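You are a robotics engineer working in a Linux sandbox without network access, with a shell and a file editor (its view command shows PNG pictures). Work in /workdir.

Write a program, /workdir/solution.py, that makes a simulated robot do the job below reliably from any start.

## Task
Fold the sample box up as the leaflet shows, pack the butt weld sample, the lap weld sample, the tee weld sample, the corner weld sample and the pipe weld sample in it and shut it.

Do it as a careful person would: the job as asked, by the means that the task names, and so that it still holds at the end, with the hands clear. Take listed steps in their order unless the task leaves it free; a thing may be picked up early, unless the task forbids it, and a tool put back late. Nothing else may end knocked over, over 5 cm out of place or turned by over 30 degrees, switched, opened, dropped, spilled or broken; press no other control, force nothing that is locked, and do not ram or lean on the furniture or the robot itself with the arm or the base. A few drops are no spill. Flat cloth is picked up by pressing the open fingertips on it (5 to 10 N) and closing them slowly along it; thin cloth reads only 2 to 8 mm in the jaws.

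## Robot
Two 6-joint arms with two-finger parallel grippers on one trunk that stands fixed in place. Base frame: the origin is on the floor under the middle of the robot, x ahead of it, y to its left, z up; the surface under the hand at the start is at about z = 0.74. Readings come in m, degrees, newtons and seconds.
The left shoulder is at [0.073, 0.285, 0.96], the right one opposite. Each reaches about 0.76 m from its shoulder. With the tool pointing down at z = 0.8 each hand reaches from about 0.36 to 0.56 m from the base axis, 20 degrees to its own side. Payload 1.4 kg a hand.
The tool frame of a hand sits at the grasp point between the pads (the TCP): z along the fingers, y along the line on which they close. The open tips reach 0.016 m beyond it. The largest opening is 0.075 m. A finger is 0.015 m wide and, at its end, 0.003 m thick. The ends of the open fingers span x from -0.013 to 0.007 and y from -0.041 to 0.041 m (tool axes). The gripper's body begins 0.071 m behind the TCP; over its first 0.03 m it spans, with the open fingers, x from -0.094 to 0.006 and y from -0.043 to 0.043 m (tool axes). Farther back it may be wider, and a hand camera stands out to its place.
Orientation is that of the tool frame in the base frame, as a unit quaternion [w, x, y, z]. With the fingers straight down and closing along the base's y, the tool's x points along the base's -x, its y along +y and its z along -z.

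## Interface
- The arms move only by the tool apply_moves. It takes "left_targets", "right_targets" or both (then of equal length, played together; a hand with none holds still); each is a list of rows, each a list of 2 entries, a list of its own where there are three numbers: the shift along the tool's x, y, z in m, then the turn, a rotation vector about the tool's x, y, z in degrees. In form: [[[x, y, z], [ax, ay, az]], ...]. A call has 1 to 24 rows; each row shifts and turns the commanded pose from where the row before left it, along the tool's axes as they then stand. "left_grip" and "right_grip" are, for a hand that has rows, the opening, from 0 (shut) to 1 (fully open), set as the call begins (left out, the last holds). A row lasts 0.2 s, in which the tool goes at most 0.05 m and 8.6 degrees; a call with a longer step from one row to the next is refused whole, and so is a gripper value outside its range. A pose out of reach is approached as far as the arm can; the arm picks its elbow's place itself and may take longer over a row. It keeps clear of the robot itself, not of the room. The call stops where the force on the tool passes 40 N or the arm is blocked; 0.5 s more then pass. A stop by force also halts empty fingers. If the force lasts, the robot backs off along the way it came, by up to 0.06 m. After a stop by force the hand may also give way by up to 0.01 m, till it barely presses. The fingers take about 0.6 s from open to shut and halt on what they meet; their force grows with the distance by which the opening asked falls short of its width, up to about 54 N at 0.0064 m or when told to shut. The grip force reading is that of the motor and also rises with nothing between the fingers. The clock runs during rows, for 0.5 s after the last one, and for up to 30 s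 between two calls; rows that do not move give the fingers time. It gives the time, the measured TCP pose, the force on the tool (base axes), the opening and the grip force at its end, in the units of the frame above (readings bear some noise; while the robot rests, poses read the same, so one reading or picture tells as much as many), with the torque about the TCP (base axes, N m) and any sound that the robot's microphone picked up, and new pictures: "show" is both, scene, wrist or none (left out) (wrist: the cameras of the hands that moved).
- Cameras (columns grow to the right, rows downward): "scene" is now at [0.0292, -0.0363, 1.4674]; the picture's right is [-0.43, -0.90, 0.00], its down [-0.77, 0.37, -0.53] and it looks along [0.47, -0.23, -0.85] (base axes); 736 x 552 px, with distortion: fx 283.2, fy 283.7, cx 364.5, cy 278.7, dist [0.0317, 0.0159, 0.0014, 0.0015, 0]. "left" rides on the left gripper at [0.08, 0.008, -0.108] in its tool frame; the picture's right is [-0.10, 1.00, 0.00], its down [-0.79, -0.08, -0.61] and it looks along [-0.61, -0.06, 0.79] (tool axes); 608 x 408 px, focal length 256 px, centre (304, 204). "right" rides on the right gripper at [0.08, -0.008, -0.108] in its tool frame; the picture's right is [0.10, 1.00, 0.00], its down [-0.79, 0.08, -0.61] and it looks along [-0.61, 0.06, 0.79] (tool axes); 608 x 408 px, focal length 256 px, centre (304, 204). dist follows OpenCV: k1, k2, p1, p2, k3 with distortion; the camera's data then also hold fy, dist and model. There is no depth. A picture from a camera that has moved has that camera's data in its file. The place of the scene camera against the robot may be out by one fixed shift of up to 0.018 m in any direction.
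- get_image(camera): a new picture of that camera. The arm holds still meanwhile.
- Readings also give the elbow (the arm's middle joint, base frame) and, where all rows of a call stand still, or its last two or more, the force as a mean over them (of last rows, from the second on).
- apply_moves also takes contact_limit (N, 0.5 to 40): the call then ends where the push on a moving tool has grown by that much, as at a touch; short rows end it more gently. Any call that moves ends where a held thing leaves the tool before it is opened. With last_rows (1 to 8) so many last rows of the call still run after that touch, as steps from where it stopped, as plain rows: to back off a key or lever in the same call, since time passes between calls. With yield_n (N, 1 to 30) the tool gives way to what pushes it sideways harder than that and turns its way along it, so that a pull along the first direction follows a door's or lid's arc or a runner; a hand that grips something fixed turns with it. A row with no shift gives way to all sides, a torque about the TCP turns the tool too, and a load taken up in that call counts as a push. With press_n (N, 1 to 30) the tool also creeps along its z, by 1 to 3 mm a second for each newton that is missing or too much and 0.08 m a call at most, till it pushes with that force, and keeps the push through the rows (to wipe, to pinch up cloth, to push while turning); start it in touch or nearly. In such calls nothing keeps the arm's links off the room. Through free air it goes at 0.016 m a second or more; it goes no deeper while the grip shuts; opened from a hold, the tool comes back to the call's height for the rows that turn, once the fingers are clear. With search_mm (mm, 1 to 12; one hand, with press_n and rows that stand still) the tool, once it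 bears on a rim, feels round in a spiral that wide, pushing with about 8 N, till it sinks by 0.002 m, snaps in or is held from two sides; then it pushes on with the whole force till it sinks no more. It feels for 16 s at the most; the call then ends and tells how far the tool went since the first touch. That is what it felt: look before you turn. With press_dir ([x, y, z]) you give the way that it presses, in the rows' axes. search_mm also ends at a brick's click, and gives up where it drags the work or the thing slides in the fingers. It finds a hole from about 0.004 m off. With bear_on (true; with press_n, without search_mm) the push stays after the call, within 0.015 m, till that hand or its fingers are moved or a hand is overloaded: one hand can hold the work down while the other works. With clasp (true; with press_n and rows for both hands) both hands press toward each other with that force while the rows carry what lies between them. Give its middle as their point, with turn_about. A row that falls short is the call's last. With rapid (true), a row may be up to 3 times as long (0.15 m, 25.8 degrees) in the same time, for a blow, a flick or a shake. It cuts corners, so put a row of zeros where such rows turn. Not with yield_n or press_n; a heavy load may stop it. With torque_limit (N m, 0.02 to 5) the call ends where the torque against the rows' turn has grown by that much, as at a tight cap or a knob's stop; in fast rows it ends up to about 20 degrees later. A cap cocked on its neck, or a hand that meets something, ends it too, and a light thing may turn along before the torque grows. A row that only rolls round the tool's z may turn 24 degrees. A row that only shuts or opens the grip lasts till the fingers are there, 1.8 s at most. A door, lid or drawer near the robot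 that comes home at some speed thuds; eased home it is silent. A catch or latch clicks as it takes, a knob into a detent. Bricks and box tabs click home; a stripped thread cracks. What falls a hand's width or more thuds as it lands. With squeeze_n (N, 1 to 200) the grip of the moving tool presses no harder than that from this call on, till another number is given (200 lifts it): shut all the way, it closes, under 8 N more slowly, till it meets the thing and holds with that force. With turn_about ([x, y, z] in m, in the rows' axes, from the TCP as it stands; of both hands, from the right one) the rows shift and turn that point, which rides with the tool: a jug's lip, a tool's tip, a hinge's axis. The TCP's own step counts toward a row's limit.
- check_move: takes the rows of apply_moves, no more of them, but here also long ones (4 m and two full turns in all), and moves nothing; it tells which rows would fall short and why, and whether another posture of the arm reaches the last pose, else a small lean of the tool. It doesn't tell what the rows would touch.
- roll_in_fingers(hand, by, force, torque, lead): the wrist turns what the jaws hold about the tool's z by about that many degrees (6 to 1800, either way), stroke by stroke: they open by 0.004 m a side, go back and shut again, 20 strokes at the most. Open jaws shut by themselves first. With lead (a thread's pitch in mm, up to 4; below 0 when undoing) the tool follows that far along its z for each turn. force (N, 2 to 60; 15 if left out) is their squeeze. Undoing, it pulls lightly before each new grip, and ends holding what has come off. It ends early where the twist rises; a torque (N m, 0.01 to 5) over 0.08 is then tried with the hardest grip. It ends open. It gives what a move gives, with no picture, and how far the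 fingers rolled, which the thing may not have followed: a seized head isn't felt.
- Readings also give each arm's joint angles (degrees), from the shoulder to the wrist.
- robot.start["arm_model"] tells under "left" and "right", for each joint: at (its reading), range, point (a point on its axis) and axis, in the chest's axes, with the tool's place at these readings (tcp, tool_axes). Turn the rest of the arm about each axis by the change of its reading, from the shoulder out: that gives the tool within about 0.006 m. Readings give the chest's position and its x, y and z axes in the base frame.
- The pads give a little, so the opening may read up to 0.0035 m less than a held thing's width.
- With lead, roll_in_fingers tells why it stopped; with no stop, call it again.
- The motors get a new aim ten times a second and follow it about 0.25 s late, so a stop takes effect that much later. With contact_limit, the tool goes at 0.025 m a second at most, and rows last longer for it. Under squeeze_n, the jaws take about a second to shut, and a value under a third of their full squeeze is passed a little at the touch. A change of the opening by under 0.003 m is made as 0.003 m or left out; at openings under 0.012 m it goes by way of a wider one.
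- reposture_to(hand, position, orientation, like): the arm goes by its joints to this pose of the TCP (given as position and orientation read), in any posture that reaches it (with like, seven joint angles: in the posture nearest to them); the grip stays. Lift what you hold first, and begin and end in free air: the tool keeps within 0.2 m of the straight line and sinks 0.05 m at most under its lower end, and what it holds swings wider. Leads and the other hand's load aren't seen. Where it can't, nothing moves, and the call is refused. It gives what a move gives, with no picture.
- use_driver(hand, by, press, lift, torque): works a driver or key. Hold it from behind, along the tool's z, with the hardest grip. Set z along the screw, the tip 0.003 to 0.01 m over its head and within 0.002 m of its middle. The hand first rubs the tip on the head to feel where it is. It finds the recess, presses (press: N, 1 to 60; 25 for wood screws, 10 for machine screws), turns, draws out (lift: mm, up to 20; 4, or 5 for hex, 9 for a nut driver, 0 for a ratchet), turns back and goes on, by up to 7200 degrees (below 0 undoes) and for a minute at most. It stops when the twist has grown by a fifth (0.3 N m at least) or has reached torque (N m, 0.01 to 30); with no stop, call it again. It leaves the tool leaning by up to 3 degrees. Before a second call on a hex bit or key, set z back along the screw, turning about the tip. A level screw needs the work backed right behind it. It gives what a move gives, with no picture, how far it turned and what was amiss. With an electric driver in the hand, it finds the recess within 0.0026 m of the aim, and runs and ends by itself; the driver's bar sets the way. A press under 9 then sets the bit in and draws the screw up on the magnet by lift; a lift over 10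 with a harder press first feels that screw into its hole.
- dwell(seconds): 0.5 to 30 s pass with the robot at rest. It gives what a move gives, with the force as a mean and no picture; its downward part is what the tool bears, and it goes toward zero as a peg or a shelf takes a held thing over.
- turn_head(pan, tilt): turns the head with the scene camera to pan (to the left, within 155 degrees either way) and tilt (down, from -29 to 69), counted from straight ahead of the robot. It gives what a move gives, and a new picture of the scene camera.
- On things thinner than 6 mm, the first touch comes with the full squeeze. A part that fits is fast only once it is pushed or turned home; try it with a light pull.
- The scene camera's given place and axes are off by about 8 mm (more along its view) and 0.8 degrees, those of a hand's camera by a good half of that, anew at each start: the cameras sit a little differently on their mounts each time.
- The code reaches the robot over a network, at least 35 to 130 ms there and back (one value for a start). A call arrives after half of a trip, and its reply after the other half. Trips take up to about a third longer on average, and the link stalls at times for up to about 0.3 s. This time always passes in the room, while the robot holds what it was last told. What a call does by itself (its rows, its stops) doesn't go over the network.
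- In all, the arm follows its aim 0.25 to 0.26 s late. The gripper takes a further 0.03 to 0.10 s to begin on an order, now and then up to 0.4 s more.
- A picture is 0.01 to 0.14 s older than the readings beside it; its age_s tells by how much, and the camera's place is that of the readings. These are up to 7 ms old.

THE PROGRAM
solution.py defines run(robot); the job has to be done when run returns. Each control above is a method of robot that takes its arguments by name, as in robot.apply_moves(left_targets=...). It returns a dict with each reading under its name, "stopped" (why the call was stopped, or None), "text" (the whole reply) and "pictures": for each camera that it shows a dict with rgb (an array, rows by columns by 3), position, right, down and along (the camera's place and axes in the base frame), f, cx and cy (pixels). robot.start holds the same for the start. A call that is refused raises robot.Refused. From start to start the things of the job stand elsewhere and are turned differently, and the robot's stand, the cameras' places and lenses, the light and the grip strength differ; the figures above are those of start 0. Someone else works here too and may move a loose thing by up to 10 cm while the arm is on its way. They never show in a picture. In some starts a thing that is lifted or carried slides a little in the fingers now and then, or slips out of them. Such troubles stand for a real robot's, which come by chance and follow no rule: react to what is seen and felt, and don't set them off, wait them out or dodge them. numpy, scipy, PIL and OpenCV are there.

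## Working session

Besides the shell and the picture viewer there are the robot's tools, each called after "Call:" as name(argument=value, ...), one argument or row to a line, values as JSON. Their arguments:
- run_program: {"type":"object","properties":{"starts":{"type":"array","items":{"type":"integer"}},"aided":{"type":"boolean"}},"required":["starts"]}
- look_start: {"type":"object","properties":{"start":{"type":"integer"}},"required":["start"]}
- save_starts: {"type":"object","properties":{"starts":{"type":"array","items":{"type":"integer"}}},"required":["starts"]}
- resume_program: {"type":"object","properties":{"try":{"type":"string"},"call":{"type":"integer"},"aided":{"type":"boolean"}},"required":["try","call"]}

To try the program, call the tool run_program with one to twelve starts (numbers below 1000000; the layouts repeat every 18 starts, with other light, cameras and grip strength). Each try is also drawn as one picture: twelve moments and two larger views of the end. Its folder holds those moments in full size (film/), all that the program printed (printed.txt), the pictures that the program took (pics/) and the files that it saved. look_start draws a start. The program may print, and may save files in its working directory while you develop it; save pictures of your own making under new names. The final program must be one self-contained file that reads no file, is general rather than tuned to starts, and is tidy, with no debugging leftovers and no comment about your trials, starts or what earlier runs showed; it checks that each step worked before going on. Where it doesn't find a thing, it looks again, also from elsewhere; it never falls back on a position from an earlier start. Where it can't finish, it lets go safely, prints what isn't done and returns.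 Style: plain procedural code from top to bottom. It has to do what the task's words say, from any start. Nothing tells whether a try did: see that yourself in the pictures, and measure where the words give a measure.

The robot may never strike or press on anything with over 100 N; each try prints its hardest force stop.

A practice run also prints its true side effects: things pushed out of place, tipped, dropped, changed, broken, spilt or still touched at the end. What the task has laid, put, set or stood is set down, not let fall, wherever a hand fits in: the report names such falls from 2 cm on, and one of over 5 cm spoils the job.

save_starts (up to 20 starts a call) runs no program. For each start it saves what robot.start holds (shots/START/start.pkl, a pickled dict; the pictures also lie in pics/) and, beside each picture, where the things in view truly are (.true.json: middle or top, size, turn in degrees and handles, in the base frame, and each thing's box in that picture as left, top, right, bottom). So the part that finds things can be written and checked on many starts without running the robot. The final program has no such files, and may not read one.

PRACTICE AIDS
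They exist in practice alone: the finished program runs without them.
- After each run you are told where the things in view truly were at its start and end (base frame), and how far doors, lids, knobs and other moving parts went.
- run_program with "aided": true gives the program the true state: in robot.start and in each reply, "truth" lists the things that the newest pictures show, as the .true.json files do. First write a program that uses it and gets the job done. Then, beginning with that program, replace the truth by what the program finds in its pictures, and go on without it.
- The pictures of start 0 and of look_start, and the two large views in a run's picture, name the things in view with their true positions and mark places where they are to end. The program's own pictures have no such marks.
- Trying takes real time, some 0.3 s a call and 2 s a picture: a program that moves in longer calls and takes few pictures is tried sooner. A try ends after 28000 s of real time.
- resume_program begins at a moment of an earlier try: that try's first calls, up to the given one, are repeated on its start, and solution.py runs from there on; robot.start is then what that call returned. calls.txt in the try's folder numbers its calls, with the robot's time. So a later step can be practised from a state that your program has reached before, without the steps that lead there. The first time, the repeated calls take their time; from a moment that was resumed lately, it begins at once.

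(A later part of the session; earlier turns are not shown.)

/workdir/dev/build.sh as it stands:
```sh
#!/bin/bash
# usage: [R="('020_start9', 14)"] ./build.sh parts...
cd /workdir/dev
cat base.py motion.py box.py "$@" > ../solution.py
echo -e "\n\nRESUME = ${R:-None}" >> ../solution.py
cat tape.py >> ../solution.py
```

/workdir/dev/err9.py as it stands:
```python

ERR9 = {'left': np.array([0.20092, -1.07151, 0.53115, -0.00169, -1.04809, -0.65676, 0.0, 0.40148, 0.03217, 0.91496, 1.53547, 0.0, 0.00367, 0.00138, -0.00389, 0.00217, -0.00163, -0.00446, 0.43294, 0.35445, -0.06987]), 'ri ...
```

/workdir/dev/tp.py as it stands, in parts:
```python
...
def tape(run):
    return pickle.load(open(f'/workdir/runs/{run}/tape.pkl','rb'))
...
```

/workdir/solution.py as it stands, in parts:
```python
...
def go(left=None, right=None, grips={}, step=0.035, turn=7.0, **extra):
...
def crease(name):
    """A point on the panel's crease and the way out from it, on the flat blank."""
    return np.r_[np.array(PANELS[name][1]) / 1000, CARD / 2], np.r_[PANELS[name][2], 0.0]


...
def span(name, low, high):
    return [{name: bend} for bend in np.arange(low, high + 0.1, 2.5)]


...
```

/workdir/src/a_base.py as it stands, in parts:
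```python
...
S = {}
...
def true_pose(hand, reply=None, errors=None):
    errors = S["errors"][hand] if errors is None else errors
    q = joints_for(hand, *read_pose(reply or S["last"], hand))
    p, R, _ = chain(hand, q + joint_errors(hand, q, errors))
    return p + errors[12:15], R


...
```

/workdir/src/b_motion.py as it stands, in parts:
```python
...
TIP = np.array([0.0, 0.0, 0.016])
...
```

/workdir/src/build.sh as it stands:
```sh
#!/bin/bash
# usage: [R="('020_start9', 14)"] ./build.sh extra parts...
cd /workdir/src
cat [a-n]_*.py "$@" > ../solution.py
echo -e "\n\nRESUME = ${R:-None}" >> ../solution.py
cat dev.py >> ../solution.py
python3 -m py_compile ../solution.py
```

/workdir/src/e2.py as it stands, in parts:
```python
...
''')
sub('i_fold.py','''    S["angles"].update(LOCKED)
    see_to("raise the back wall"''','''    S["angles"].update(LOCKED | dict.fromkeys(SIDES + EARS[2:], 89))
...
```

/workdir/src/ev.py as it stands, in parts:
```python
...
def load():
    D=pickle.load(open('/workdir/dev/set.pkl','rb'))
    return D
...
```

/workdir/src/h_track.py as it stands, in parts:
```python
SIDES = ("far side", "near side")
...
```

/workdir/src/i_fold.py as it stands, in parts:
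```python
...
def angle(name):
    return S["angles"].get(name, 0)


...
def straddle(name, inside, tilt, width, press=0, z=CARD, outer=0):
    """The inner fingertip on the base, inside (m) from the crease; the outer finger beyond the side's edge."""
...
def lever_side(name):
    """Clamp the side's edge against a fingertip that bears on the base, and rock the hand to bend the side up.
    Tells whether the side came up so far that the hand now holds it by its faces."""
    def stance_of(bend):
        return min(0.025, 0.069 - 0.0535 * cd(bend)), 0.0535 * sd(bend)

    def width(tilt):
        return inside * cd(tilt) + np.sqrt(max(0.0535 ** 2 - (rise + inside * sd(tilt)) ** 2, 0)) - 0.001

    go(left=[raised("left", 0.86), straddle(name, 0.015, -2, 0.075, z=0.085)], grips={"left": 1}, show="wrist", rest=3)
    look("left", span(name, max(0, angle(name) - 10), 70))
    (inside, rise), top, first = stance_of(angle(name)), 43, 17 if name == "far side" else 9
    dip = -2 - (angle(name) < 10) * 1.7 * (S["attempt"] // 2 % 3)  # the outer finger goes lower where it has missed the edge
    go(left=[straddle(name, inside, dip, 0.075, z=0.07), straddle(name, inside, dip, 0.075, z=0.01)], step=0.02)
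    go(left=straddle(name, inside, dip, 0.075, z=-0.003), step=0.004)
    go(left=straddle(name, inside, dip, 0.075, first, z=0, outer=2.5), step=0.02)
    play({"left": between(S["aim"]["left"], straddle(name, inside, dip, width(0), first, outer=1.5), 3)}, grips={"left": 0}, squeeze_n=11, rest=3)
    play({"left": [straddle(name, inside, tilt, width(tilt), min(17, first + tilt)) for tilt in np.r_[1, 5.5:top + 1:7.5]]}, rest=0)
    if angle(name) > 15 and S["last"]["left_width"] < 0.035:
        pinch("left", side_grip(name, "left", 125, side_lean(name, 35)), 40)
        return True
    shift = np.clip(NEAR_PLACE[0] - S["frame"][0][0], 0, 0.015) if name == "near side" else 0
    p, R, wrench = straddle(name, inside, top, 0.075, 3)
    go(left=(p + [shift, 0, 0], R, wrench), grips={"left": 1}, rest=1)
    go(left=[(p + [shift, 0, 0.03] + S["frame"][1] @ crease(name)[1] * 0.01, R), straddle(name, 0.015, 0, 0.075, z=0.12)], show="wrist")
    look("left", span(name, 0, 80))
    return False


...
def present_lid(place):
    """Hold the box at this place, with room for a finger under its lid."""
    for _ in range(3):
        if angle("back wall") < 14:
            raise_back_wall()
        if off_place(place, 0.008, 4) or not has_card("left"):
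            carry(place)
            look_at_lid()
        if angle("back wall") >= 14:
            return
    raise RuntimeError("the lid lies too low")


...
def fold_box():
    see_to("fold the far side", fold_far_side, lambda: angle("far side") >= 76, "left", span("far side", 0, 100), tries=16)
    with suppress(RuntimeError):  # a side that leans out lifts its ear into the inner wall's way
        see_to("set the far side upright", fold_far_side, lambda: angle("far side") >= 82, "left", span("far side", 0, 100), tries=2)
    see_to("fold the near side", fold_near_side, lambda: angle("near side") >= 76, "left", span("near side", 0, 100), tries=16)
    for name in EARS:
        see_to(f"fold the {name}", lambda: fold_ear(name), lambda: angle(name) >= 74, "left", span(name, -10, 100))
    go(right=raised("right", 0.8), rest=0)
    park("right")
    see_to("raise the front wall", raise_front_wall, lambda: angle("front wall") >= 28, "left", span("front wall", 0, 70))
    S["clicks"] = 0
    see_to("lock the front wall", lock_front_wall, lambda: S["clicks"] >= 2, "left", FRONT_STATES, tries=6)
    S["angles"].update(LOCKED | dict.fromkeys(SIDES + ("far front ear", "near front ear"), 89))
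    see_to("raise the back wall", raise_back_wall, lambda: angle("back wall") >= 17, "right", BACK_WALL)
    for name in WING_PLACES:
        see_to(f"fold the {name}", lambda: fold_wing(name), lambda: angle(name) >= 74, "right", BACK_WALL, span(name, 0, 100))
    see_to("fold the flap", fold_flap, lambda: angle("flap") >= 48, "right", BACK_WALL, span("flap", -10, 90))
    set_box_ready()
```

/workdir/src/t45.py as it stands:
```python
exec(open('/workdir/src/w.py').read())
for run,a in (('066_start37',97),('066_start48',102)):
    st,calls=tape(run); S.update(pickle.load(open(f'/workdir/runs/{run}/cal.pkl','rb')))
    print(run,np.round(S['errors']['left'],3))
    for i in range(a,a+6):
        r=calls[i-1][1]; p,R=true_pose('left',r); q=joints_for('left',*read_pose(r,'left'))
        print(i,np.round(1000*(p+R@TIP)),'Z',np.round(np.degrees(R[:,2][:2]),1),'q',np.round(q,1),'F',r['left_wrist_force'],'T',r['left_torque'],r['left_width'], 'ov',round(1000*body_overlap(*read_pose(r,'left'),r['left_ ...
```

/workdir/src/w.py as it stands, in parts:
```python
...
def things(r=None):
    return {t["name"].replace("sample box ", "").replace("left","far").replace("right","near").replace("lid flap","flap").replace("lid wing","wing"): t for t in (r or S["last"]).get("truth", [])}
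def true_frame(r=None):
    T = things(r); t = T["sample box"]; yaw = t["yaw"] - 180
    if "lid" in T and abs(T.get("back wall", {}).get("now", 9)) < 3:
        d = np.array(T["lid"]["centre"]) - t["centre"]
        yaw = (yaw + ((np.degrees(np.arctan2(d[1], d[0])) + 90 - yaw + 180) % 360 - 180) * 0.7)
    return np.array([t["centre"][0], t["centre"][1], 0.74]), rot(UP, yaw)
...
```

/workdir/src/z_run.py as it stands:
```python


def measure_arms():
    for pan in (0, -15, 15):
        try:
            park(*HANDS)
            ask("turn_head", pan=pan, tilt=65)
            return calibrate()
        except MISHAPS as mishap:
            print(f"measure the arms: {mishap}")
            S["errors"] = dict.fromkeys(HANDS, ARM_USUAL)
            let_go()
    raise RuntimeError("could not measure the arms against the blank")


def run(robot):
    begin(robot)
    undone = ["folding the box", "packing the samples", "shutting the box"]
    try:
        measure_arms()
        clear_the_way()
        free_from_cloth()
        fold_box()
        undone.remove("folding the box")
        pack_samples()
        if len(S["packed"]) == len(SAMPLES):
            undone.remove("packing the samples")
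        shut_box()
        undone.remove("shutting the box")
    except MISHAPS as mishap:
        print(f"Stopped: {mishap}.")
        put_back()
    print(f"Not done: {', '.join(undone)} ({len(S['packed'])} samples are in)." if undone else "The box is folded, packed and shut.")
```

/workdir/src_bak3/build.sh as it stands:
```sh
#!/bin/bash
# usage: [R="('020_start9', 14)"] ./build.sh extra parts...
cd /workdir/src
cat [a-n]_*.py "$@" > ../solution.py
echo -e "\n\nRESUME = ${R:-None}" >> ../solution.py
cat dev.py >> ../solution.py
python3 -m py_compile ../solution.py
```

```bash
cd /workdir/src; head -60 ../runs/066_start37/log.txt | cut -c1-170; ls ../runs | tail -15
```

```text
[cal] #30 t=105 box=(288,197,-9.6) err=(-2,4,0.4)
  samples edge -0.426 lap(336,-245,0,y102,q0.99)~6 tee(563,-224,8,y54,q0.83)~8 corner(267,-302,0,y6,q0.80)~5 pipe(473,-151,0,y0,q0.79)~6 butt(597,-309,5,y78,q0.78)~10
  pick #41 pipe(479,-148,0,y0,q0.87)~9 {'heading': 20.0, 'tilt': 20.0, 'width': 0.033}
  down #46 [ 0.492 -0.171  0.74 ] 20 20
[l ok 303/0.82] #58 t=172 box=(301,146,-1.7) err=(-2,5,0.3)
  dragged to [0.303 0.14  0.   ]
[l ok 296/0.76] #59 t=174 box=(300,146,-1.3) err=(-3,5,0.7) Fside=2
[l ok 332/0.86] #66 t=190 box=(301,146,-1.4) err=(-3,5,0.6) Fside=4/1
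[l ok 296/0.76] #67 t=192 box=(303,145,-1.3) err=(-1,4,0.7) Fside=3
[l ok 334/0.86] #74 t=207 box=(302,146,-1.4) err=(-2,5,0.6) Fside=17
[l ok 307/0.79] #75 t=210 box=(303,145,-1.5) err=(-1,4,0.5) Fside=17
[l ok 265/0.73] #82 t=225 box=(292,144,-0.8) err=(-2,5,1.2) Fside=31
[l ok 242/0.66] #83 t=228 box=(292,142,-0.9) err=(-2,3,1.1) Fside=31
[l ok 246/0.69] #95 t=256 box=(356,145,0.7) err=(-2,5,0.7) Fside=81/85 Ffe=0/-7 Fbe=0/-7
[l ok 212/0.60] #96 t=258 box=(356,144,0.2) err=(-2,4,0.2) Fside=85 Ffe=0/-7 Fbe=0/-7
[l ok 213/0.79] #97 t=261 box=(358,145,0.2) err=(-0,5,0.2) Fside=84 Ffe=0/-7 Fbe=0/-7 Nside=7/1
[l ok 241/0.74] #104 t=275 box=(356,145,0.0) err=(0,5,0.0) Fside=84 Ffe=0/-7 Fbe=0/-7 Nside=5/0
[l ok 215/0.78] #105 t=278 box=(356,145,0.0) err=(-0,5,0.0) Fside=83 Ffe=0/-7 Fbe=0/-7 Nside=5/0
[l ok 238/0.74] #112 t=292 box=(355,144,-0.3) err=(0,5,0.7) Fside=84 Ffe=0/-7 Fbe=0/-7 Nside=4/0
[l ok 214/0.77] #113 t=295 box=(355,144,-0.2) err=(-0,5,0.8) Fside=83 Ffe=0/-7 Fbe=0/-7 Nside=5/0
[l ok 239/0.74] #120 t=309 box=(353,144,-0.0) err=(-0,5,-0.0) Fside=84 Ffe=0/-7 Fbe=0/-7 Nside=4/0
[l ok 210/0.76] #121 t=311 box=(352,144,-0.1) err=(-1,5,-0.1) Fside=83 Ffe=0/-7 Fbe=0/-7 Nside=5/0
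[l ok 238/0.74] #128 t=326 box=(352,144,-0.4) err=(0,5,0.6) Fside=83 Ffe=0/-7 Fbe=0/-7 Nside=6/0
[l ok 210/0.76] #129 t=329 box=(352,144,-0.3) err=(0,5,0.7) Fside=83 Ffe=0/-7 Fbe=0/-7 Nside=5/0
[l ok 238/0.75] #136 t=343 box=(350,144,-0.2) err=(-0,5,0.8) Fside=84 Ffe=0/-7 Fbe=0/-7 Nside=4/0
[l ok 210/0.75] #137 t=345 box=(349,144,-0.3) err=(-1,5,0.7) Fside=82 Ffe=0/-7 Fbe=0/-7 Nside=5/0
[l ok 242/0.76] #144 t=360 box=(358,143,-0.5) err=(0,6,0.5) Fside=83 Ffe=0/-7 Fbe=0/-7 Nside=8/0
[l ok 213/0.78] #145 t=362 box=(359,144,-0.3) err=(1,7,0.7) Fside=83 Ffe=0/-7 Fbe=0/-7 Nside=5/0
[l ok 234/0.73] #152 t=376 box=(355,142,-0.4) err=(-0,5,0.6) Fside=83 Ffe=0/-7 Fbe=0/-7 Nside=7/0
[l ok 214/0.76] #153 t=378 box=(354,142,-0.2) err=(-1,5,0.8) Fside=82 Ffe=0/-7 Fbe=0/-7 Nside=5/0
[l ok 231/0.73] #160 t=392 box=(353,143,-0.5) err=(0,6,0.5) Fside=83 Ffe=0/-7 Fbe=0/-7 Nside=7/0
[l ok 212/0.75] #161 t=395 box=(353,142,-0.5) err=(-0,5,0.5) Fside=82 Ffe=0/-7 Fbe=0/-7 Nside=6/0
[l ok 234/0.74] #168 t=409 box=(351,143,-0.4) err=(0,6,0.6) Fside=83 Ffe=0/-7 Fbe=0/-7 Nside=8/0
[l ok 209/0.74] #169 t=411 box=(351,142,-0.5) err=(-0,5,0.5) Fside=82 Ffe=0/-7 Fbe=0/-7 Nside=6/0
[l ok 235/0.73] #176 t=426 box=(350,142,-0.8) err=(0,5,0.2) Fside=83 Ffe=0/-7 Fbe=0/-7 Nside=8/0
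[l ok 211/0.75] #177 t=428 box=(350,142,-0.7) err=(0,5,0.3) Fside=83 Ffe=0/-7 Fbe=0/-7 Nside=7/0
[l ok 244/0.75] #184 t=443 box=(348,142,-0.7) err=(-1,5,0.3) Fside=83 Ffe=0/-7 Fbe=0/-7 Nside=7/0
[l ok 208/0.74] #185 t=445 box=(348,142,-0.7) err=(-1,5,0.3) Fside=82 Ffe=0/-7 Fbe=0/-7 Nside=5/0
[l ok 236/0.73] #192 t=459 box=(347,141,-0.7) err=(0,5,0.3) Fside=83 Ffe=0/-7 Fbe=0/-7 Nside=6/0
[l ok 210/0.74] #193 t=462 box=(347,141,-0.5) err=(-0,5,0.5) Fside=82 Ffe=0/-7 Fbe=0/-7 Nside=6/0
[l ok 237/0.75] #200 t=476 box=(348,141,-0.7) err=(0,6,0.3) Fside=83 Ffe=0/-7 Fbe=0/-7 Nside=6/0
[l ok 208/0.74] #201 t=478 box=(348,140,-0.7) err=(-0,5,0.3) Fside=82 Ffe=0/-7 Fbe=0/-7 Nside=6/0
[l ok 243/0.75] #208 t=492 box=(346,140,-0.6) err=(1,5,0.4) Fside=83 Ffe=0/-7 Fbe=0/-7 Nside=5/0
[l ok 255/0.70] #218 t=513 box=(359,146,0.3) err=(-3,5,0.3) Fside=82 Ffe=0/-7 Fbe=0/-7 Nside=5/0
  dragged to [0.361 0.145 0.   ]
[l ok 214/0.79] #219 t=516 box=(361,146,0.1) err=(-1,5,0.1) Fside=83 Ffe=0/-7 Fbe=0/-7 Nside=7/0
[l ok 241/0.76] #226 t=531 box=(360,146,0.0) err=(0,5,0.0) Fside=83 Ffe=0/-7 Fbe=0/-7 Nside=6/0
[l ok 217/0.77] #227 t=533 box=(359,146,0.1) err=(-1,5,0.1) Fside=83 Ffe=0/-7 Fbe=0/-7 Nside=6/0
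[l ok 239/0.75] #234 t=547 box=(356,146,0.3) err=(0,5,0.3) Fside=83 Ffe=0/-7 Fbe=0/-7 Nside=6/0
Stopped: could not fold the near side.
Not done: folding the box, packing the samples, shutting the box (0 samples are in).
064_start10
065_start10
066_start36
066_start37
066_start38
066_start39
066_start40
066_start41
066_start43
066_start45
066_start46
066_start47
066_start48
066_start53
067_start37
```

```bash
cd /workdir/src; python3 t45.py; grep -v '^  ' ../runs/067_start37/log.txt | head -30 | cut -c1-140
```

```text
066_start37 [ 0.326 -1.326  2.102  2.331  1.026 -0.008  0.     0.481 -0.024  1.241  1.365 -0.     0.017 -0.002 -0.    -0.006 -0.005  0.003  0.295 -0.361 -0.028]
97 [242. 146. 825.] Z [1.  0.1] q [-50.7   7.  130.4  39.3  -0.1  39.3] F [1.9, 0.0, -0.2] T [0.01, 0.04, -0.02] 0.0749 ov 0
98 [241. 149. 748.] Z [0.4 0.7] q [-50.4  21.  136.8  19.7  -0.2  39.9] F [-0.1, 0.5, 0.7] T [-0.01, 0.01, -0.02] 0.0749 ov 0
99 [241. 150. 744.] Z [0.5 0.7] q [-50.5  21.9 137.   18.5  -0.1  39.9] F [-3.5, -1.1, 12.3] T [-0.02, -0.38, -0.05] 0.0746 ov 0
100 [240. 149. 744.] Z [-2.3  0.9] q [-49.1  23.1 134.9  21.4  -2.1  40.9] F [-6.5, -3.3, 21.0] T [-0.06, -0.73, -0.14] 0.0742 ov 0
101 [245. 146. 744.] Z [-0.3  0. ] q [-49.3  22.4 135.7  19.3  -1.2  40.8] F [0.3, -0.6, 2.6] T [0.03, -0.03, 0.01] 0.0502 ov 0
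102 [265. 147. 751.] Z [-36.3 -16.3] q [-24.6  48.4 102.5  59.3 -32.6  67.7] F [-0.9, -0.8, 11.9] T [0.02, 0.04, -0.01] 0.0165 ov 0
066_start48 [ 0.872 -1.5    1.62  -5.519 -3.651  1.371  0.     0.53  -0.088  0.76   1.367  0.    -0.004 -0.002  0.002  0.001 -0.002  0.003 -0.117  0.396 -0.17 ]
102 [237. 148. 824.] Z [1.5 0.6] q [-48.8   9.5 129.2  46.6   5.3  40.7] F [1.0, -1.0, -0.8] T [0.01, 0.03, -0.02] 0.075 ov 0
103 [240. 153. 747.] Z [1.8 1.6] q [-48.4  23.4 135.1  27.3   6.2  41. ] F [-0.1, -0.6, 1.5] T [-0.03, -0.02, 0.02] 0.075 ov 0
104 [239. 154. 743.] Z [1.9 2.1] q [-48.6  24.4 135.2  26.4   6.6  40.8] F [-3.5, -0.9, 12.8] T [-0.14, -0.42, -0.07] 0.0748 ov 0
105 [238. 154. 743.] Z [1.4 2.1] q [-48.6  24.6 135.   26.9   6.2  40.8] F [-2.9, -0.4, 22.5] T [-0.13, -0.54, -0.12] 0.0748 ov 0
106 [241. 152. 743.] Z [1.5 1.6] q [-48.1  24.6 134.7  26.7   6.   40.9] F [-1.2, 1.5, 7.4] T [-0.03, -0.38, -0.09] 0.0648 ov 0
107 [258. 150. 761.] Z [-36.6 -16.5] q [-23.7  50.   98.1  71.6 -27.4  65.7] F [-0.1, 1.5, 18.4] T [0.04, -0.16, -0.01] 0.042 ov 0
=========== resumed at 96
[l ok 212/0.60] #96 t=258 box=(356,144,0.2) err=(-2,4,0.2) Fside=85 Ffe=0/-7 Fbe=0/-7
[l ok 215/0.79] #97 t=291 box=(357,145,0.1) err=(-1,5,0.1) Fside=84 Ffe=0/-7 Fbe=0/-7 Nside=6/1
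[l ok 248/0.77] #104 t=306 box=(367,143,-0.9) err=(-0,6,0.1) Fside=84 Ffe=0/-7 Fbe=0/-7 Nside=6/0
[l ok 220/0.81] #105 t=309 box=(367,145,-0.7) err=(-0,8,0.3) Fside=84 Ffe=0/-7 Fbe=0/-7 Nside=5/0
[l ok 245/0.78] #112 t=323 box=(369,142,-1.0) err=(-0,6,-0.0) Fside=84 Ffe=0/-7 Fbe=0/-7 Nside=11/4
[l ok 224/0.82] #113 t=325 box=(368,142,-1.0) err=(-1,6,0.0) Fside=84 Ffe=0/-7 Fbe=0/-7 Nside=10/4
[l ok 249/0.80] #120 t=341 box=(375,141,-1.4) err=(-1,6,0.6) Fside=84 Ffe=0/-7 Fbe=0/-7 Nside=11/4
[l ok 224/0.83] #121 t=343 box=(375,141,-1.5) err=(-1,6,0.5) Fside=76/84 Ffe=0/-7 Fbe=0/-7 Nside=10/4
[l ok 257/0.81] #128 t=358 box=(374,140,-1.1) err=(-1,5,0.9) Fside=84 Ffe=0/-7 Fbe=0/-7 Nside=11/4
[l ok 224/0.83] #129 t=360 box=(374,140,-1.1) err=(-1,5,0.9) Fside=83 Ffe=0/-7 Fbe=0/-7 Nside=10/4
[l ok 261/0.81] #136 t=375 box=(377,140,-1.0) err=(-1,5,1.0) Fside=84 Ffe=0/-7 Fbe=0/-7 Nside=15/8
[l ok 274/0.77] #144 t=393 box=(364,144,-0.3) err=(-3,6,0.7) Fside=83 Ffe=0/-6 Fbe=0/-7 Nside=15/8
[l ok 223/0.82] #145 t=396 box=(367,144,-0.3) err=(-0,6,0.7) Fside=84 Ffe=0/-6 Fbe=0/-7 Nside=14/8
[l ok 228/0.71] #152 t=411 box=(370,144,-0.9) err=(-1,6,0.1) Fside=85 Ffe=0/-6 Fbe=0/-7 Nside=28
[l ok 203/0.73] #153 t=413 box=(370,144,-1.0) err=(-1,6,-0.0) Fside=84 Ffe=0/-6 Fbe=0/-7 Nside=28
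[l ok 216/0.61] #162 t=431 box=(341,124,-0.5) err=(-0,6,0.5) Fside=84 Ffe=0/-6 Fbe=0/-7 Nside=68
[r ok 141/0.58] #164 t=440 box=(340,123,-0.5) err=(-1,5,0.4) Fside=84 Ffe=0/-6 Fbe=0/-7 Nside=67
[r ok 113/0.53] #172 t=459 box=(335,132,0.0) err=(-0,3,0.2) Fside=83 Ffe=0/-6 Fbe=0/-7 Nside=83
[l ok 172/0.54] #176 t=470 box=(333,133,0.1) err=(-2,4,0.3) Fside=83 Ffe=0/-6 Fbe=0/-7 Nside=82
[l ok 177/0.64] #185 t=496 box=(335,135,0.5) err=(-0,6,0.7) Fside=84 Ffe=0/-6 Fbe=85 Nside=82
[l ok 259/0.61] #194 t=519 box=(335,135,0.1) err=(0,5,0.3) Fside=82/85 Ffe=0/-6 Fbe=85 Nside=81 Nbe=84
[l ok 172/0.67] #203 t=542 box=(335,136,0.6) err=(-1,6,1.0) Fside=85 Ffe=84 Fbe=85 Nside=84 Nbe=84
[l ok 217/0.54] #212 t=566 box=(335,134,0.4) err=(-1,4,0.8) Fside=85 Ffe=84 Fbe=85 Nside=83 Nfe=87/84 Nbe=84
Traceback (most recent call last):
SystemError: end of test
```

```bash
cd /workdir/src; cat > t47.py <<'E'
exec(open('/workdir/src/w.py').read())
import glob
rows=[]
for run in sorted(sum([glob.glob(f'/workdir/runs/{a}_start*') for a in sys.argv[1:]],[])):
    run=os.path.basename(run)
    try: st,calls=tape(run); S.update(pickle.load(open(f'/workdir/runs/{run}/cal.pkl','rb')))
    except Exception as e: continue
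    now={}; H=[]; cnt=0
    for i,(n,r) in enumerate(calls,1):
        if isinstance(r,str): H.append(None); continue
        T=things(r)
        if 'sample box' in T: fr=true_frame(r)
        now.update({k:t['now'] for k,t in T.items() if 'now' in t})
        H.append((r,fr,dict(now)))
        if now.get('far back ear',0)>30: break
    for i in range(30,len(H)-4):
        if not (H[i] and H[i+1] and 'left_width' in H[i][0] and 'left_width' in H[i+1][0]): continue
        r,fr,a=H[i]; r2=H[i+1][0]
        if r['left_width']>0.072 and r2['left_width']<0.072 and (true_pose('left',r)[0][2]<0.775) and r['left_wrist_force'][2]>8:
            p,R=true_pose('left',r); tip=1000*fr[1].T@(p+R@TIP-fr[0]); m=np.sign(tip[0]); nm=SIDES[int(m<0)]
            Z=fr[1].T@R[:,2]; p2,R2=true_pose('left',r2); Z2=fr[1].T@R2[:,2]
            F=fr[1].T@r['left_wrist_force']; Tq=fr[1].T@r['left_torque']
            Tt=Tq-np.cross(fr[1].T@R@TIP,F)
            cnt+=1
            if a[nm]<6 and cnt<9: rows.append((nm[0],run[1:3]+'_'+run[9:],a[nm],np.degrees(m*Z[0]),F[2],1000*m*Tt[1]/F[2],np.degrees(m*Z2[0]),r2['left_wrist_force'][2],1000*r2['left_width'],1000*H[i+2][0]['left_width'],H[i+4][2][nm],tip[2]))
for r in sorted(rows,key=lambda r:(r[0],r[5])): print("%s %-6s a%.0f t%5.1f F%3.0f cop%4.0f > t%5.1f F%3.0f w%3.0f,%3.0f > %3.0f  z%.1f"%r)
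E
python3 t47.py 060 061 062 063 066 067 | grep '^n'
```

```text
n 67_37  a4 t -2.3 F 21 cop -40 > t -1.6 F  7 w 54, 29 >   4  z1.7
n 62_6   a1 t -1.3 F 23 cop -30 > t -1.3 F  8 w 65, 30 >  11  z3.0
n 61_6   a1 t -1.2 F 23 cop   1 > t -0.3 F  2 w 56, 31 >  13  z3.5
n 66_41  a1 t -1.6 F 21 cop   8 > t -0.8 F  7 w 57, 25 >  15  z1.4
n 63_25  a1 t -1.2 F 23 cop   8 > t -0.6 F  8 w 57, 32 >  14  z2.0
n 62_13  a1 t -1.4 F 22 cop  12 > t -0.8 F  6 w 56, 31 >  14  z2.1
n 66_43  a1 t -1.3 F 20 cop  13 > t -0.4 F  6 w 54, 28 >  10  z1.7
n 66_38  a1 t -1.5 F 23 cop  15 > t -1.6 F  7 w 65, 50 >  23  z2.3
n 63_13  a1 t -1.4 F 21 cop  16 > t -0.6 F  9 w 56, 20 >  13  z1.9
n 62_27  a1 t -1.6 F 23 cop  23 > t -0.9 F 11 w 56, 30 >  12  z2.9
n 66_48  a1 t -1.5 F 22 cop  26 > t -1.5 F  7 w 65, 42 >   8  z2.6
n 61_3   a1 t -1.1 F 24 cop  26 > t -0.1 F 14 w 50,  0 >  10  z2.2
n 66_45  a1 t -1.3 F 26 cop  32 > t -1.7 F 10 w 64, 49 >  11  z2.7
n 63_21  a1 t -0.9 F 25 cop  35 > t -0.2 F 16 w 51, 12 >  11  z2.4
n 66_39  a4 t -1.2 F 23 cop  36 > t -0.2 F 10 w 52, 47 >  26  z2.7
n 62_4   a1 t -0.6 F 22 cop  36 > t -0.5 F  8 w 52, 45 >  19  z1.9
n 61_4   a1 t -1.3 F 22 cop  36 > t -0.7 F  7 w 51, 20 >   9  z1.5
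n 66_46  a1 t -1.4 F 22 cop  36 > t -0.6 F  6 w 51, 48 >  21  z1.6
n 61_2   a1 t -1.3 F 20 cop  37 > t -0.8 F  8 w 57, 31 >  15  z2.1
n 63_15  a1 t -0.9 F 23 cop  38 > t -0.6 F 10 w 56, 30 >  13  z3.3
n 61_14  a1 t -1.1 F 22 cop  38 > t -1.4 F  8 w 64, 47 >  15  z1.6
n 63_29  a1 t -0.9 F 21 cop  38 > t -0.3 F  5 w 51, 11 >  10  z1.8
n 62_8   a1 t -0.4 F 22 cop  38 > t -1.1 F  9 w 62, 48 >  10  z1.3
n 66_36  a1 t -1.3 F 23 cop  38 > t -0.5 F  8 w 50, 48 >  19  z2.6
n 62_2   a1 t -1.4 F 21 cop  38 > t -0.7 F  8 w 56, 26 >   9  z2.5
n 61_0   a1 t -1.5 F 24 cop  38 > t -1.3 F  7 w 58, 49 >  20  z2.6
n 62_35  a1 t -1.2 F 20 cop  39 > t -0.9 F  8 w 53,  0 >  11  z1.8
n 61_15  a1 t -0.9 F 21 cop  39 > t -0.5 F  6 w 54, 15 >  13  z3.2
n 62_0   a1 t -1.6 F 23 cop  39 > t -1.5 F  9 w 59, 46 >  18  z2.7
n 66_37  a0 t  2.1 F 21 cop  39 > t  0.3 F  5 w 50,  0 >   0  z4.1
n 62_10  a1 t -1.2 F 23 cop  39 > t -1.5 F  8 w 64, 55 >  24  z2.1
n 66_37  a0 t  1.9 F 21 cop  39 > t  0.3 F  4 w 48, 14 >   0  z3.8
n 63_35  a0 t -1.4 F 19 cop  39 > t -1.1 F  5 w 51, 21 >   1  z1.6
n 63_19  a1 t -1.1 F 18 cop  39 > t -0.6 F  6 w 54, 48 >  19  z0.8
n 63_23  a1 t  0.0 F 23 cop  39 > t -0.1 F  6 w 52, 49 >  19  z2.8
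n 63_35  a1 t -1.3 F 20 cop  40 > t -1.0 F  6 w 51, 45 >  18  z1.6
n 63_2   a1 t -1.2 F 21 cop  40 > t -0.3 F  9 w 54, 18 >  13  z2.7
n 63_10  a1 t -1.3 F 22 cop  40 > t -1.6 F 10 w 64, 48 >  24  z2.1
n 66_47  a1 t  0.3 F 24 cop  40 > t -0.2 F  8 w 51, 22 >   5  z2.3
n 62_14  a0 t -1.1 F 21 cop  40 > t -0.4 F  5 w 52, 45 >  14  z1.8
n 66_39  a1 t -1.0 F 23 cop  40 > t -0.9 F  8 w 61, 35 >   4  z2.7
n 62_15  a1 t -1.0 F 24 cop  40 > t -1.0 F  9 w 59, 36 >  12  z3.3
n 61_1   a1 t -0.1 F 22 cop  40 > t -1.0 F  7 w 63, 44 >   5  z1.4
n 62_1   a1 t -0.9 F 20 cop  40 > t -0.6 F  5 w 56, 46 >  20  z0.7
n 63_19  a1 t -0.1 F 20 cop  40 > t -0.2 F  6 w 50, 22 >   1  z1.7
n 61_11  a1 t -0.5 F 19 cop  40 > t -0.3 F  3 w 53, 46 >  18  z1.6
n 66_37  a1 t  2.3 F 21 cop  40 > t  0.3 F  3 w 50, 16 >   0  z4.2
n 61_8   a1 t  0.7 F 25 cop  40 > t -0.7 F  8 w 60, 32 >   6  z2.3
n 63_0   a1 t -1.4 F 24 cop  40 > t -1.3 F  9 w 60,  0 >  17  z2.7
n 61_5   a1 t -1.0 F 23 cop  40 > t -0.7 F  9 w 54, 48 >  21  z1.8
n 63_35  a1 t -1.2 F 19 cop  41 > t -0.4 F  6 w 44,  8 >   0  z1.7
n 67_37  a1 t  0.4 F 21 cop  41 > t -0.1 F  8 w 53,  3 >   0  z2.7
n 61_8   a6 t  0.7 F 25 cop  41 > t -0.9 F 11 w 57, 33 >   7  z2.2
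n 66_47  a5 t -0.8 F 23 cop  41 > t -0.9 F  7 w 54, 48 >  26  z1.6
n 67_37  a4 t -0.2 F 18 cop  41 > t  1.7 F  8 w 42, 17 >   4  z2.2
n 66_53  a1 t -1.3 F 23 cop  41 > t -1.9 F  8 w 63, 46 >  10  z2.2
n 61_1   a5 t -0.7 F 21 cop  41 > t -0.6 F  6 w 56, 47 >  26  z0.9
n 67_37  a0 t -0.9 F 20 cop  41 > t -0.6 F  6 w 51, 24 >   4  z1.8
n 66_40  a1 t -1.3 F 22 cop  41 > t -0.8 F  7 w 52, 45 >  18  z1.2
n 66_37  a0 t  1.6 F 19 cop  42 > t  0.3 F  2 w 48, 15 >   0  z3.6
n 63_8   a1 t -0.5 F 19 cop  42 > t -0.3 F  7 w 51, 47 >  18  z1.6
n 61_7   a4 t -0.9 F 22 cop  42 > t -0.2 F  7 w 53,  0 >   7  z1.8
n 61_7   a1 t  0.5 F 24 cop  44 > t -0.6 F  9 w 63, 46 >   5  z3.0
n 61_7   a5 t -0.4 F 21 cop  44 > t -0.4 F  5 w 52, 14 >   4  z2.6
```

```bash
cd /workdir/src; python3 - <<'E'
import sys
sys.path.insert(0,'/workdir/src'); from ed import sub
sub('i_fold.py','''    dip = -2 - (angle(name) < 10) * 1.7 * (S["attempt"] // 2 % 3)  # the outer finger goes lower where it has missed the edge
''','''    flat = angle(name) < 13
    dip = -2 - flat * 1.5 * (S["attempt"] // 2 % 3)  # the outer finger goes lower where it has missed the edge
''')
sub('i_fold.py','''    go(left=straddle(name, inside, dip, 0.075, first, z=0, outer=2.5), step=0.02)
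''','''    for _ in range(3):
        go(left=straddle(name, inside, dip, 0.075, first, z=0, outer=2.5), step=0.02)
        rocked = np.degrees(true_pose("left")[1][:, 2] @ S["frame"][1] @ crease(name)[1])
        if not flat or rocked < -0.5:
            break
        dip -= min(rocked + 1.3, 2)
''')
sub('i_fold.py','span("near side", 0, 100), tries=16)','span("near side", 0, 100), tries=20)')
E
grep -n "dip" i_fold.py; ./build.sh z_run.py; tail -5 ../solution.py; grep -n "^RESUME" ../solution.py
```

```text
69:    dip = -2 - flat * 1.5 * (S["attempt"] // 2 % 3)  # the outer finger goes lower where it has missed the edge
70:    go(left=[straddle(name, inside, dip, 0.075, z=0.07), straddle(name, inside, dip, 0.075, z=0.01)], step=0.02)
71:    go(left=straddle(name, inside, dip, 0.075, z=-0.003), step=0.004)
73:        go(left=straddle(name, inside, dip, 0.075, first, z=0, outer=2.5), step=0.02)
77:        dip -= min(rocked + 1.3, 2)
78:    play({"left": between(S["aim"]["left"], straddle(name, inside, dip, width(0), first, outer=1.5), 3)}, grips={"left": 0}, squeeze_n=11, rest=3)
    S["angles"] = {n: 89 for n in PANELS if n.endswith(("side", "ear", "wing"))}
    S["angles"].update({"front wall": 88, "wall top": 79, "inner wall": 100}, **angles)
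    S["angles"].update({n: TRUTH[n]["now"] for n in PANELS if "now" in TRUTH.get(n, {})})
    S["frame"] = frame_of(true_place())
    S["table_edge"] = -0.43
1989:RESUME = None
```

Call:
run_program(
  starts=[54,55,56,58,60,61,62,66,67,68,70,71],
  aided=true,
)

```text
start 54: the program ran to its end; ended at 988 s after 389 calls; force stops 0; side effects: none; picture: runs/068_start54/film.png
truly, at the start (base frame, m): sample box middle [0.34, -0.038, 0.741], turned 155.0 degrees; butt weld sample middle [0.723, -0.484, 0.748], turned -42.0 degrees; sample box inside top [0.34, -0.04, 0.743], turned 155.0 degrees; lap weld sample middle [0.331, -0.57, 0.748], turned -30.0 degrees; tee weld sample middle [0.303, -0.447, 0.752], turned -143.0 degrees; corner weld sample middle [0.612, -0.419, 0.752], turned 144.0 degrees; pipe weld sample middle [0.527, -0.523, 0.762], turned -166.0 degrees; sample box right side middle [0.234, 0.012, 0.741], turned to -0.0 degrees (shut 90.0, open 0.0); sample box right back ear middle [0.191, -0.078, 0.741], turned to 0.0 degrees (shut 90.0, open 0.0); sample box back wall middle [0.297, -0.129, 0.741], turned to -0.0 degrees (shut 90.0, open 0.0); sample box right front ear middle [0.276, 0.102, 0.741], turned to -0.0 degrees (shut 90.0, open 0.0); sample box front wall middle [0.383, 0.053, 0.741], turned to -0.0 degrees (shut 90.0, open 0.0); sample box right lid wing middle [0.158, -0.173, 0.741], turned to 0.0 degrees (shut 90.0, open 0.0); sample box lid middle [0.257, -0.216, 0.741], turned to -0.0 degrees (shut 90.0, open 0.0); sample box wall top middle [0.396, 0.08, 0.741], turned to -0.0 degrees (shut 90.0, open 0.0); sample box left side middle [0.447, -0.089, 0.741], turned to -0.0 degrees (shut 90.0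, open 0.0)
truly, at the end (base frame, m): sample box middle [0.346, 0.128, 0.741], turned 176.0 degrees; sample box inside top [0.346, 0.127, 0.743], turned 176.0 degrees; sample box wall top middle [0.351, 0.199, 0.795], turned to 80.5 degrees (shut 90.0, open 0.0); sample box front wall middle [0.351, 0.202, 0.768], turned to 89.5 degrees (shut 90.0, open 0.0); sample box inner wall middle [0.35, 0.195, 0.77], turned to 98.6 degrees (shut 90.0, open 0.0); sample box lid flap middle [0.35, 0.191, 0.766], turned to 84.8 degrees (shut 90.0, open 0.0); stop pin middle [0.5, 0.34, 0.774], turned -90.0 degrees; stop pin middle [0.5, 0.396, 0.774], turned -90.0 degrees; sample box right side middle [0.255, 0.134, 0.768], turned to 89.8 degrees (shut 90.0, open 0.0); stop pin middle [0.5, 0.284, 0.774], turned -90.0 degrees; sample box right lid wing middle [0.259, 0.129, 0.771], turned to 88.1 degrees (shut 90.0, open 0.0); sample box lid middle [0.346, 0.121, 0.791], turned to 95.0 degrees (shut 90.0, open 0.0); heel pin middle [0.56, 0.34, 0.765], turned -90.0 degrees; sample box left lid wing middle [0.434, 0.118, 0.771], turned to 88.1 degrees (shut 90.0, open 0.0); sample box left side middle [0.438, 0.123, 0.768], turned to 89.8 degrees (shut 90.0, open 0.0); sample box right back ear middle [0.28, 0.061, 0.768], turned to 89.5 degrees (shut 90.0, open 0.0)
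truly, parts that move: sample box right side turns from 90 (shut) to 0 (open) degrees: -0 at the start, -0 to 140.4 on the way, 89.8 at the end; sample box right back ear turns from 90 (shut) to 0 (open) degrees: 0 at the start, -11.8 to 149.5 on the way, 89.5 at the end; sample box back wall turns from 90 (shut) to 0 (open) degrees: -0 at the start, -1.5 to 90.5 on the way, 87.8 at the end; sample box right front ear turns from 90 (shut) to 0 (open) degrees: -0 at the start, -11.9 to 145.5 on the way, 89.9 at the end; sample box front wall turns from 90 (shut) to 0 (open) degrees: -0 at the start, -0.2 to 90.6 on the way, 89.5 at the end; sample box right lid wing turns from 90 (shut) to 0 (open) degrees: 0 at the start, 0 to 148.2 on the way, 88.1 at the end; sample box lid turns from 90 (shut) to 0 (open) degrees: -0 at the start, -2.3 to 95 on the way, 95 at the end; sample box wall top turns from 90 (shut) to 0 (open) degrees: -0 at the start, -0.1 to 98.3 on the way, 80.5 at the end
The box is folded, packed and shut.

start 55: the program ran to its end; ended at 981 s after 390 calls; force stops 0; side effects: none; picture: runs/068_start55/film.png
truly, at the start (base frame, m): sample box middle [0.29, 0.193, 0.741], turned 170.0 degrees; butt weld sample middle [0.601, -0.318, 0.754], turned -21.0 degrees; sample box inside top [0.29, 0.191, 0.743], turned 170.0 degrees; lap weld sample middle [0.341, -0.248, 0.748], turned 13.0 degrees; tee weld sample middle [0.567, -0.23, 0.762], turned 55.0 degrees; corner weld sample middle [0.27, -0.306, 0.752], turned 3.0 degrees; pipe weld sample middle [0.478, -0.154, 0.752], turned 86.0 degrees; sample box back wall middle [0.273, 0.094, 0.741], turned to -0.0 degrees (shut 90.0, open 0.0); sample box left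 back ear middle [0.389, 0.074, 0.741], turned to 0.0 degrees (shut 90.0, open 0.0); sample box left lid wing middle [0.361, -0.022, 0.741], turned to 0.0 degrees (shut 90.0, open 0.0); sample box lid middle [0.256, 0.0, 0.741], turned to -0.0 degrees (shut 90.0, open 0.0); sample box left side middle [0.407, 0.172, 0.741], turned to -0.0 degrees (shut 90.0, open 0.0); sample box lid flap middle [0.24, -0.09, 0.741], turned to 0.0 degrees (shut 90.0, open 0.0); locking pin middle [0.488, 0.225, 0.769], turned 0.0 degrees; sample box right side middle [0.174, 0.214, 0.741], turned to -0.0 degrees (shut 90.0, open 0.0); near case catch middle [0.55, 0.147, 0.77], turned to 50.0 degrees (shut 0.0, open 50.0)
truly, at the end (base frame, m): sample box middle [0.345, 0.126, 0.741], turned 177.0 degrees; butt weld sample middle [0.301, 0.094, 0.751], turned 86.0 degrees; sample box inside top [0.345, 0.124, 0.743], turned 177.0 degrees; tee weld sample middle [0.289, 0.148, 0.755], turned 85.0 degrees; pipe weld sample middle [0.401, 0.149, 0.755], turned 155.0 degrees; sample box wall top middle [0.348, 0.197, 0.795], turned to 80.3 degrees (shut 90.0, open 0.0); sample box front wall middle [0.348, 0.2, 0.768], turned to 89.5 degrees (shut 90.0, open 0.0); sample box inner wall middle [0.348, 0.193, 0.77], turned to 98.8 degrees (shut 90.0, open 0.0); sample box lid flap middle [0.348, 0.188, 0.766], turned to 84.8 degrees (shut 90.0, open 0.0); sample box right side middle [0.254, 0.13, 0.768], turned to 89.8 degrees (shut 90.0, open 0.0); sample box right lid wing middle [0.257, 0.125, 0.771], turned to 88.1 degrees (shut 90.0, open 0.0); sample box lid middle [0.345, 0.119, 0.791], turned to 95.0 degrees (shut 90.0, open 0.0); locking pin middle [0.488, 0.225, 0.769],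 turned 0.0 degrees; sample box left lid wing middle [0.432, 0.117, 0.771], turned to 88.1 degrees (shut 90.0, open 0.0); sample box left side middle [0.437, 0.122, 0.768], turned to 89.8 degrees (shut 90.0, open 0.0); clamp nut middle [0.52, 0.532, 0.762], turned -90.0 degrees
truly, parts that move: sample box back wall turns from 90 (shut) to 0 (open) degrees: -0 at the start, -1.5 to 90.5 on the way, 87.7 at the end; sample box left back ear turns from 90 (shut) to 0 (open) degrees: 0 at the start, -21.8 to 149.9 on the way, 89.5 at the end; sample box left lid wing turns from 90 (shut) to 0 (open) degrees: 0 at the start, 0 to 149.4 on the way, 88.1 at the end; sample box lid turns from 90 (shut) to 0 (open) degrees: -0 at the start, -1.1 to 95 on the way, 95 at the end; sample box left side turns from 90 (shut) to 0 (open) degrees: -0 at the start, -0 to 145.8 on the way, 89.8 at the end; sample box lid flap turns from 90 (shut) to 0 (open) degrees: 0 at the start, -17.4 to 106.7 on the way, 84.8 at the end; sample box right side turns from 90 (shut) to 0 (open) degrees: -0 at the start, -0 to 141.1 on the way, 89.8 at the end; near case catch turns from 0 (shut) to 50 (open) degrees: 50 at the start, 50 to 50 on the way, 50 at the end
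The box is folded, packed and shut.

start 56: the program ran to its end; ended at 1141 s after 461 calls; force stops 0; side effects: none; picture: runs/068_start56/film.png
truly, at the start (base frame, m): sample box middle [0.318, 0.052, 0.741], turned 169.0 degrees; butt weld sample middle [0.434, -0.423, 0.754], turned 55.0 degrees; sample box inside top [0.318, 0.05, 0.743], turned 169.0 degrees; lap weld sample middle [0.659, -0.429, 0.753], turned 142.0 degrees; tee weld sample middle [0.752, -0.475, 0.752], turned 72.0 degrees; corner weld sample middle [0.44, -0.549, 0.759], turned -133.0 degrees; pipe weld sample middle [0.389, -0.354, 0.752], turned -157.0 degrees; sample box back wall middle [0.3, -0.047, 0.741], turned to -0.0 degrees (shut 90.0, open 0.0); sample box right back ear middle [0.184, -0.024, 0.741], turned to 0.0 degrees (shut 90.0, open 0.0); sample box lid middle [0.282, -0.141, 0.741], turned to -0.0 degrees (shut 90.0, open 0.0); sample box right side middle [0.202, 0.074, 0.741], turned to -0.0 degrees (shut 90.0, open 0.0); sample box right lid wing middle [0.176, -0.124, 0.741], turned to 0.0 degrees (shut 90.0, open 0.0); sample box left back ear middle [0.416, -0.069, 0.741], turned to 0.0 degrees (shut 90.0, open 0.0); sample box left lid wing middle [0.386, -0.164, 0.741], turned to 0.0 degrees (shut 90.0, open 0.0); sample box lid flap middle [0.265, -0.23, 0.741], turned to 0.0 degrees (shut 90.0, open 0.0); sample box left side middle [0.434, 0.03, 0.741], turned to -0.0 degrees (shut 90.0, open 0.0)
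truly, at the end (base frame, m): sample box middle [0.335, 0.12, 0.741], turned -180.0 degrees; sample box inside top [0.335, 0.119, 0.743], turned -180.0 degrees; tee weld sample middle [0.331, 0.124, 0.755], turned 178.0 degrees; sample box wall top middle [0.335, 0.191, 0.795], turned to 84.7 degrees (shut 90.0, open 0.0); sample box front wall middle [0.335, 0.195, 0.768], turned to 89.6 degrees (shut 90.0, open 0.0); sample box inner wall middle [0.335, 0.188, 0.769], turned to 95.7 degrees (shut 90.0, open 0.0); sample box lid flap middle [0.335, 0.183, 0.767], turned to 83.7 degrees (shut 90.0, open 0.0); stop pin middle [0.5, 0.384, 0.774], turned -90.0 degrees; stop pin middle [0.5, 0.44, 0.774], turned -90.0 degrees; sample box lid middle [0.335, 0.113, 0.792], turned to 94.6 degrees (shut 90.0, open 0.0); sample box right side middle [0.243, 0.12, 0.768], turned to 89.7 degrees (shut 90.0, open 0.0); sample box right lid wing middle [0.247, 0.116, 0.771], turned to 88.1 degrees (shut 90.0, open 0.0); stop pin middle [0.5, 0.496, 0.774], turned -90.0 degrees; sample box left lid wing middle [0.423, 0.116, 0.771], turned to 88.1 degrees (shut 90.0, open 0.0); sample box left side middle [0.426, 0.12, 0.768], turned to 89.7 degrees (shut 90.0, open 0.0); heel pin middle [0.56, 0.44, 0.765], turned -90.0 degrees
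truly, parts that move: sample box back wall turns from 90 (shut) to 0 (open) degrees: -0 at the start, -3 to 90.5 on the way, 87.7 at the end; sample box right back ear turns from 90 (shut) to 0 (open) degrees: 0 at the start, -13.3 to 149.7 on the way, 89.5 at the end; sample box lid turns from 90 (shut) to 0 (open) degrees: -0 at the start, -1.5 to 94.6 on the way, 94.6 at the end; sample box right side turns from 90 (shut) to 0 (open) degrees: -0 at the start, -0 to 141.1 on the way, 89.7 at the end; sample box right lid wing turns from 90 (shut) to 0 (open) degrees: 0 at the start, 0 to 149.1 on the way, 88.1 at the end; sample box left back ear turns from 90 (shut) to 0 (open) degrees: 0 at the start, -22.4 to 150 on the way, 89.5 at the end; sample box left lid wing turns from 90 (shut) to 0 (open) degrees: 0 at the start, 0 to 149.8 on the way, 88.1 at the end; sample box lid flap turns from 90 (shut) to 0 (open) degrees: 0 at the start, -21.9 to 106.1 on the way, 83.7 at the end
The box is folded, packed and shut.

start 58: the program ran to its end; ended at 1012 s after 393 calls; force stops 0; side effects: none; picture: runs/068_start58/film.png
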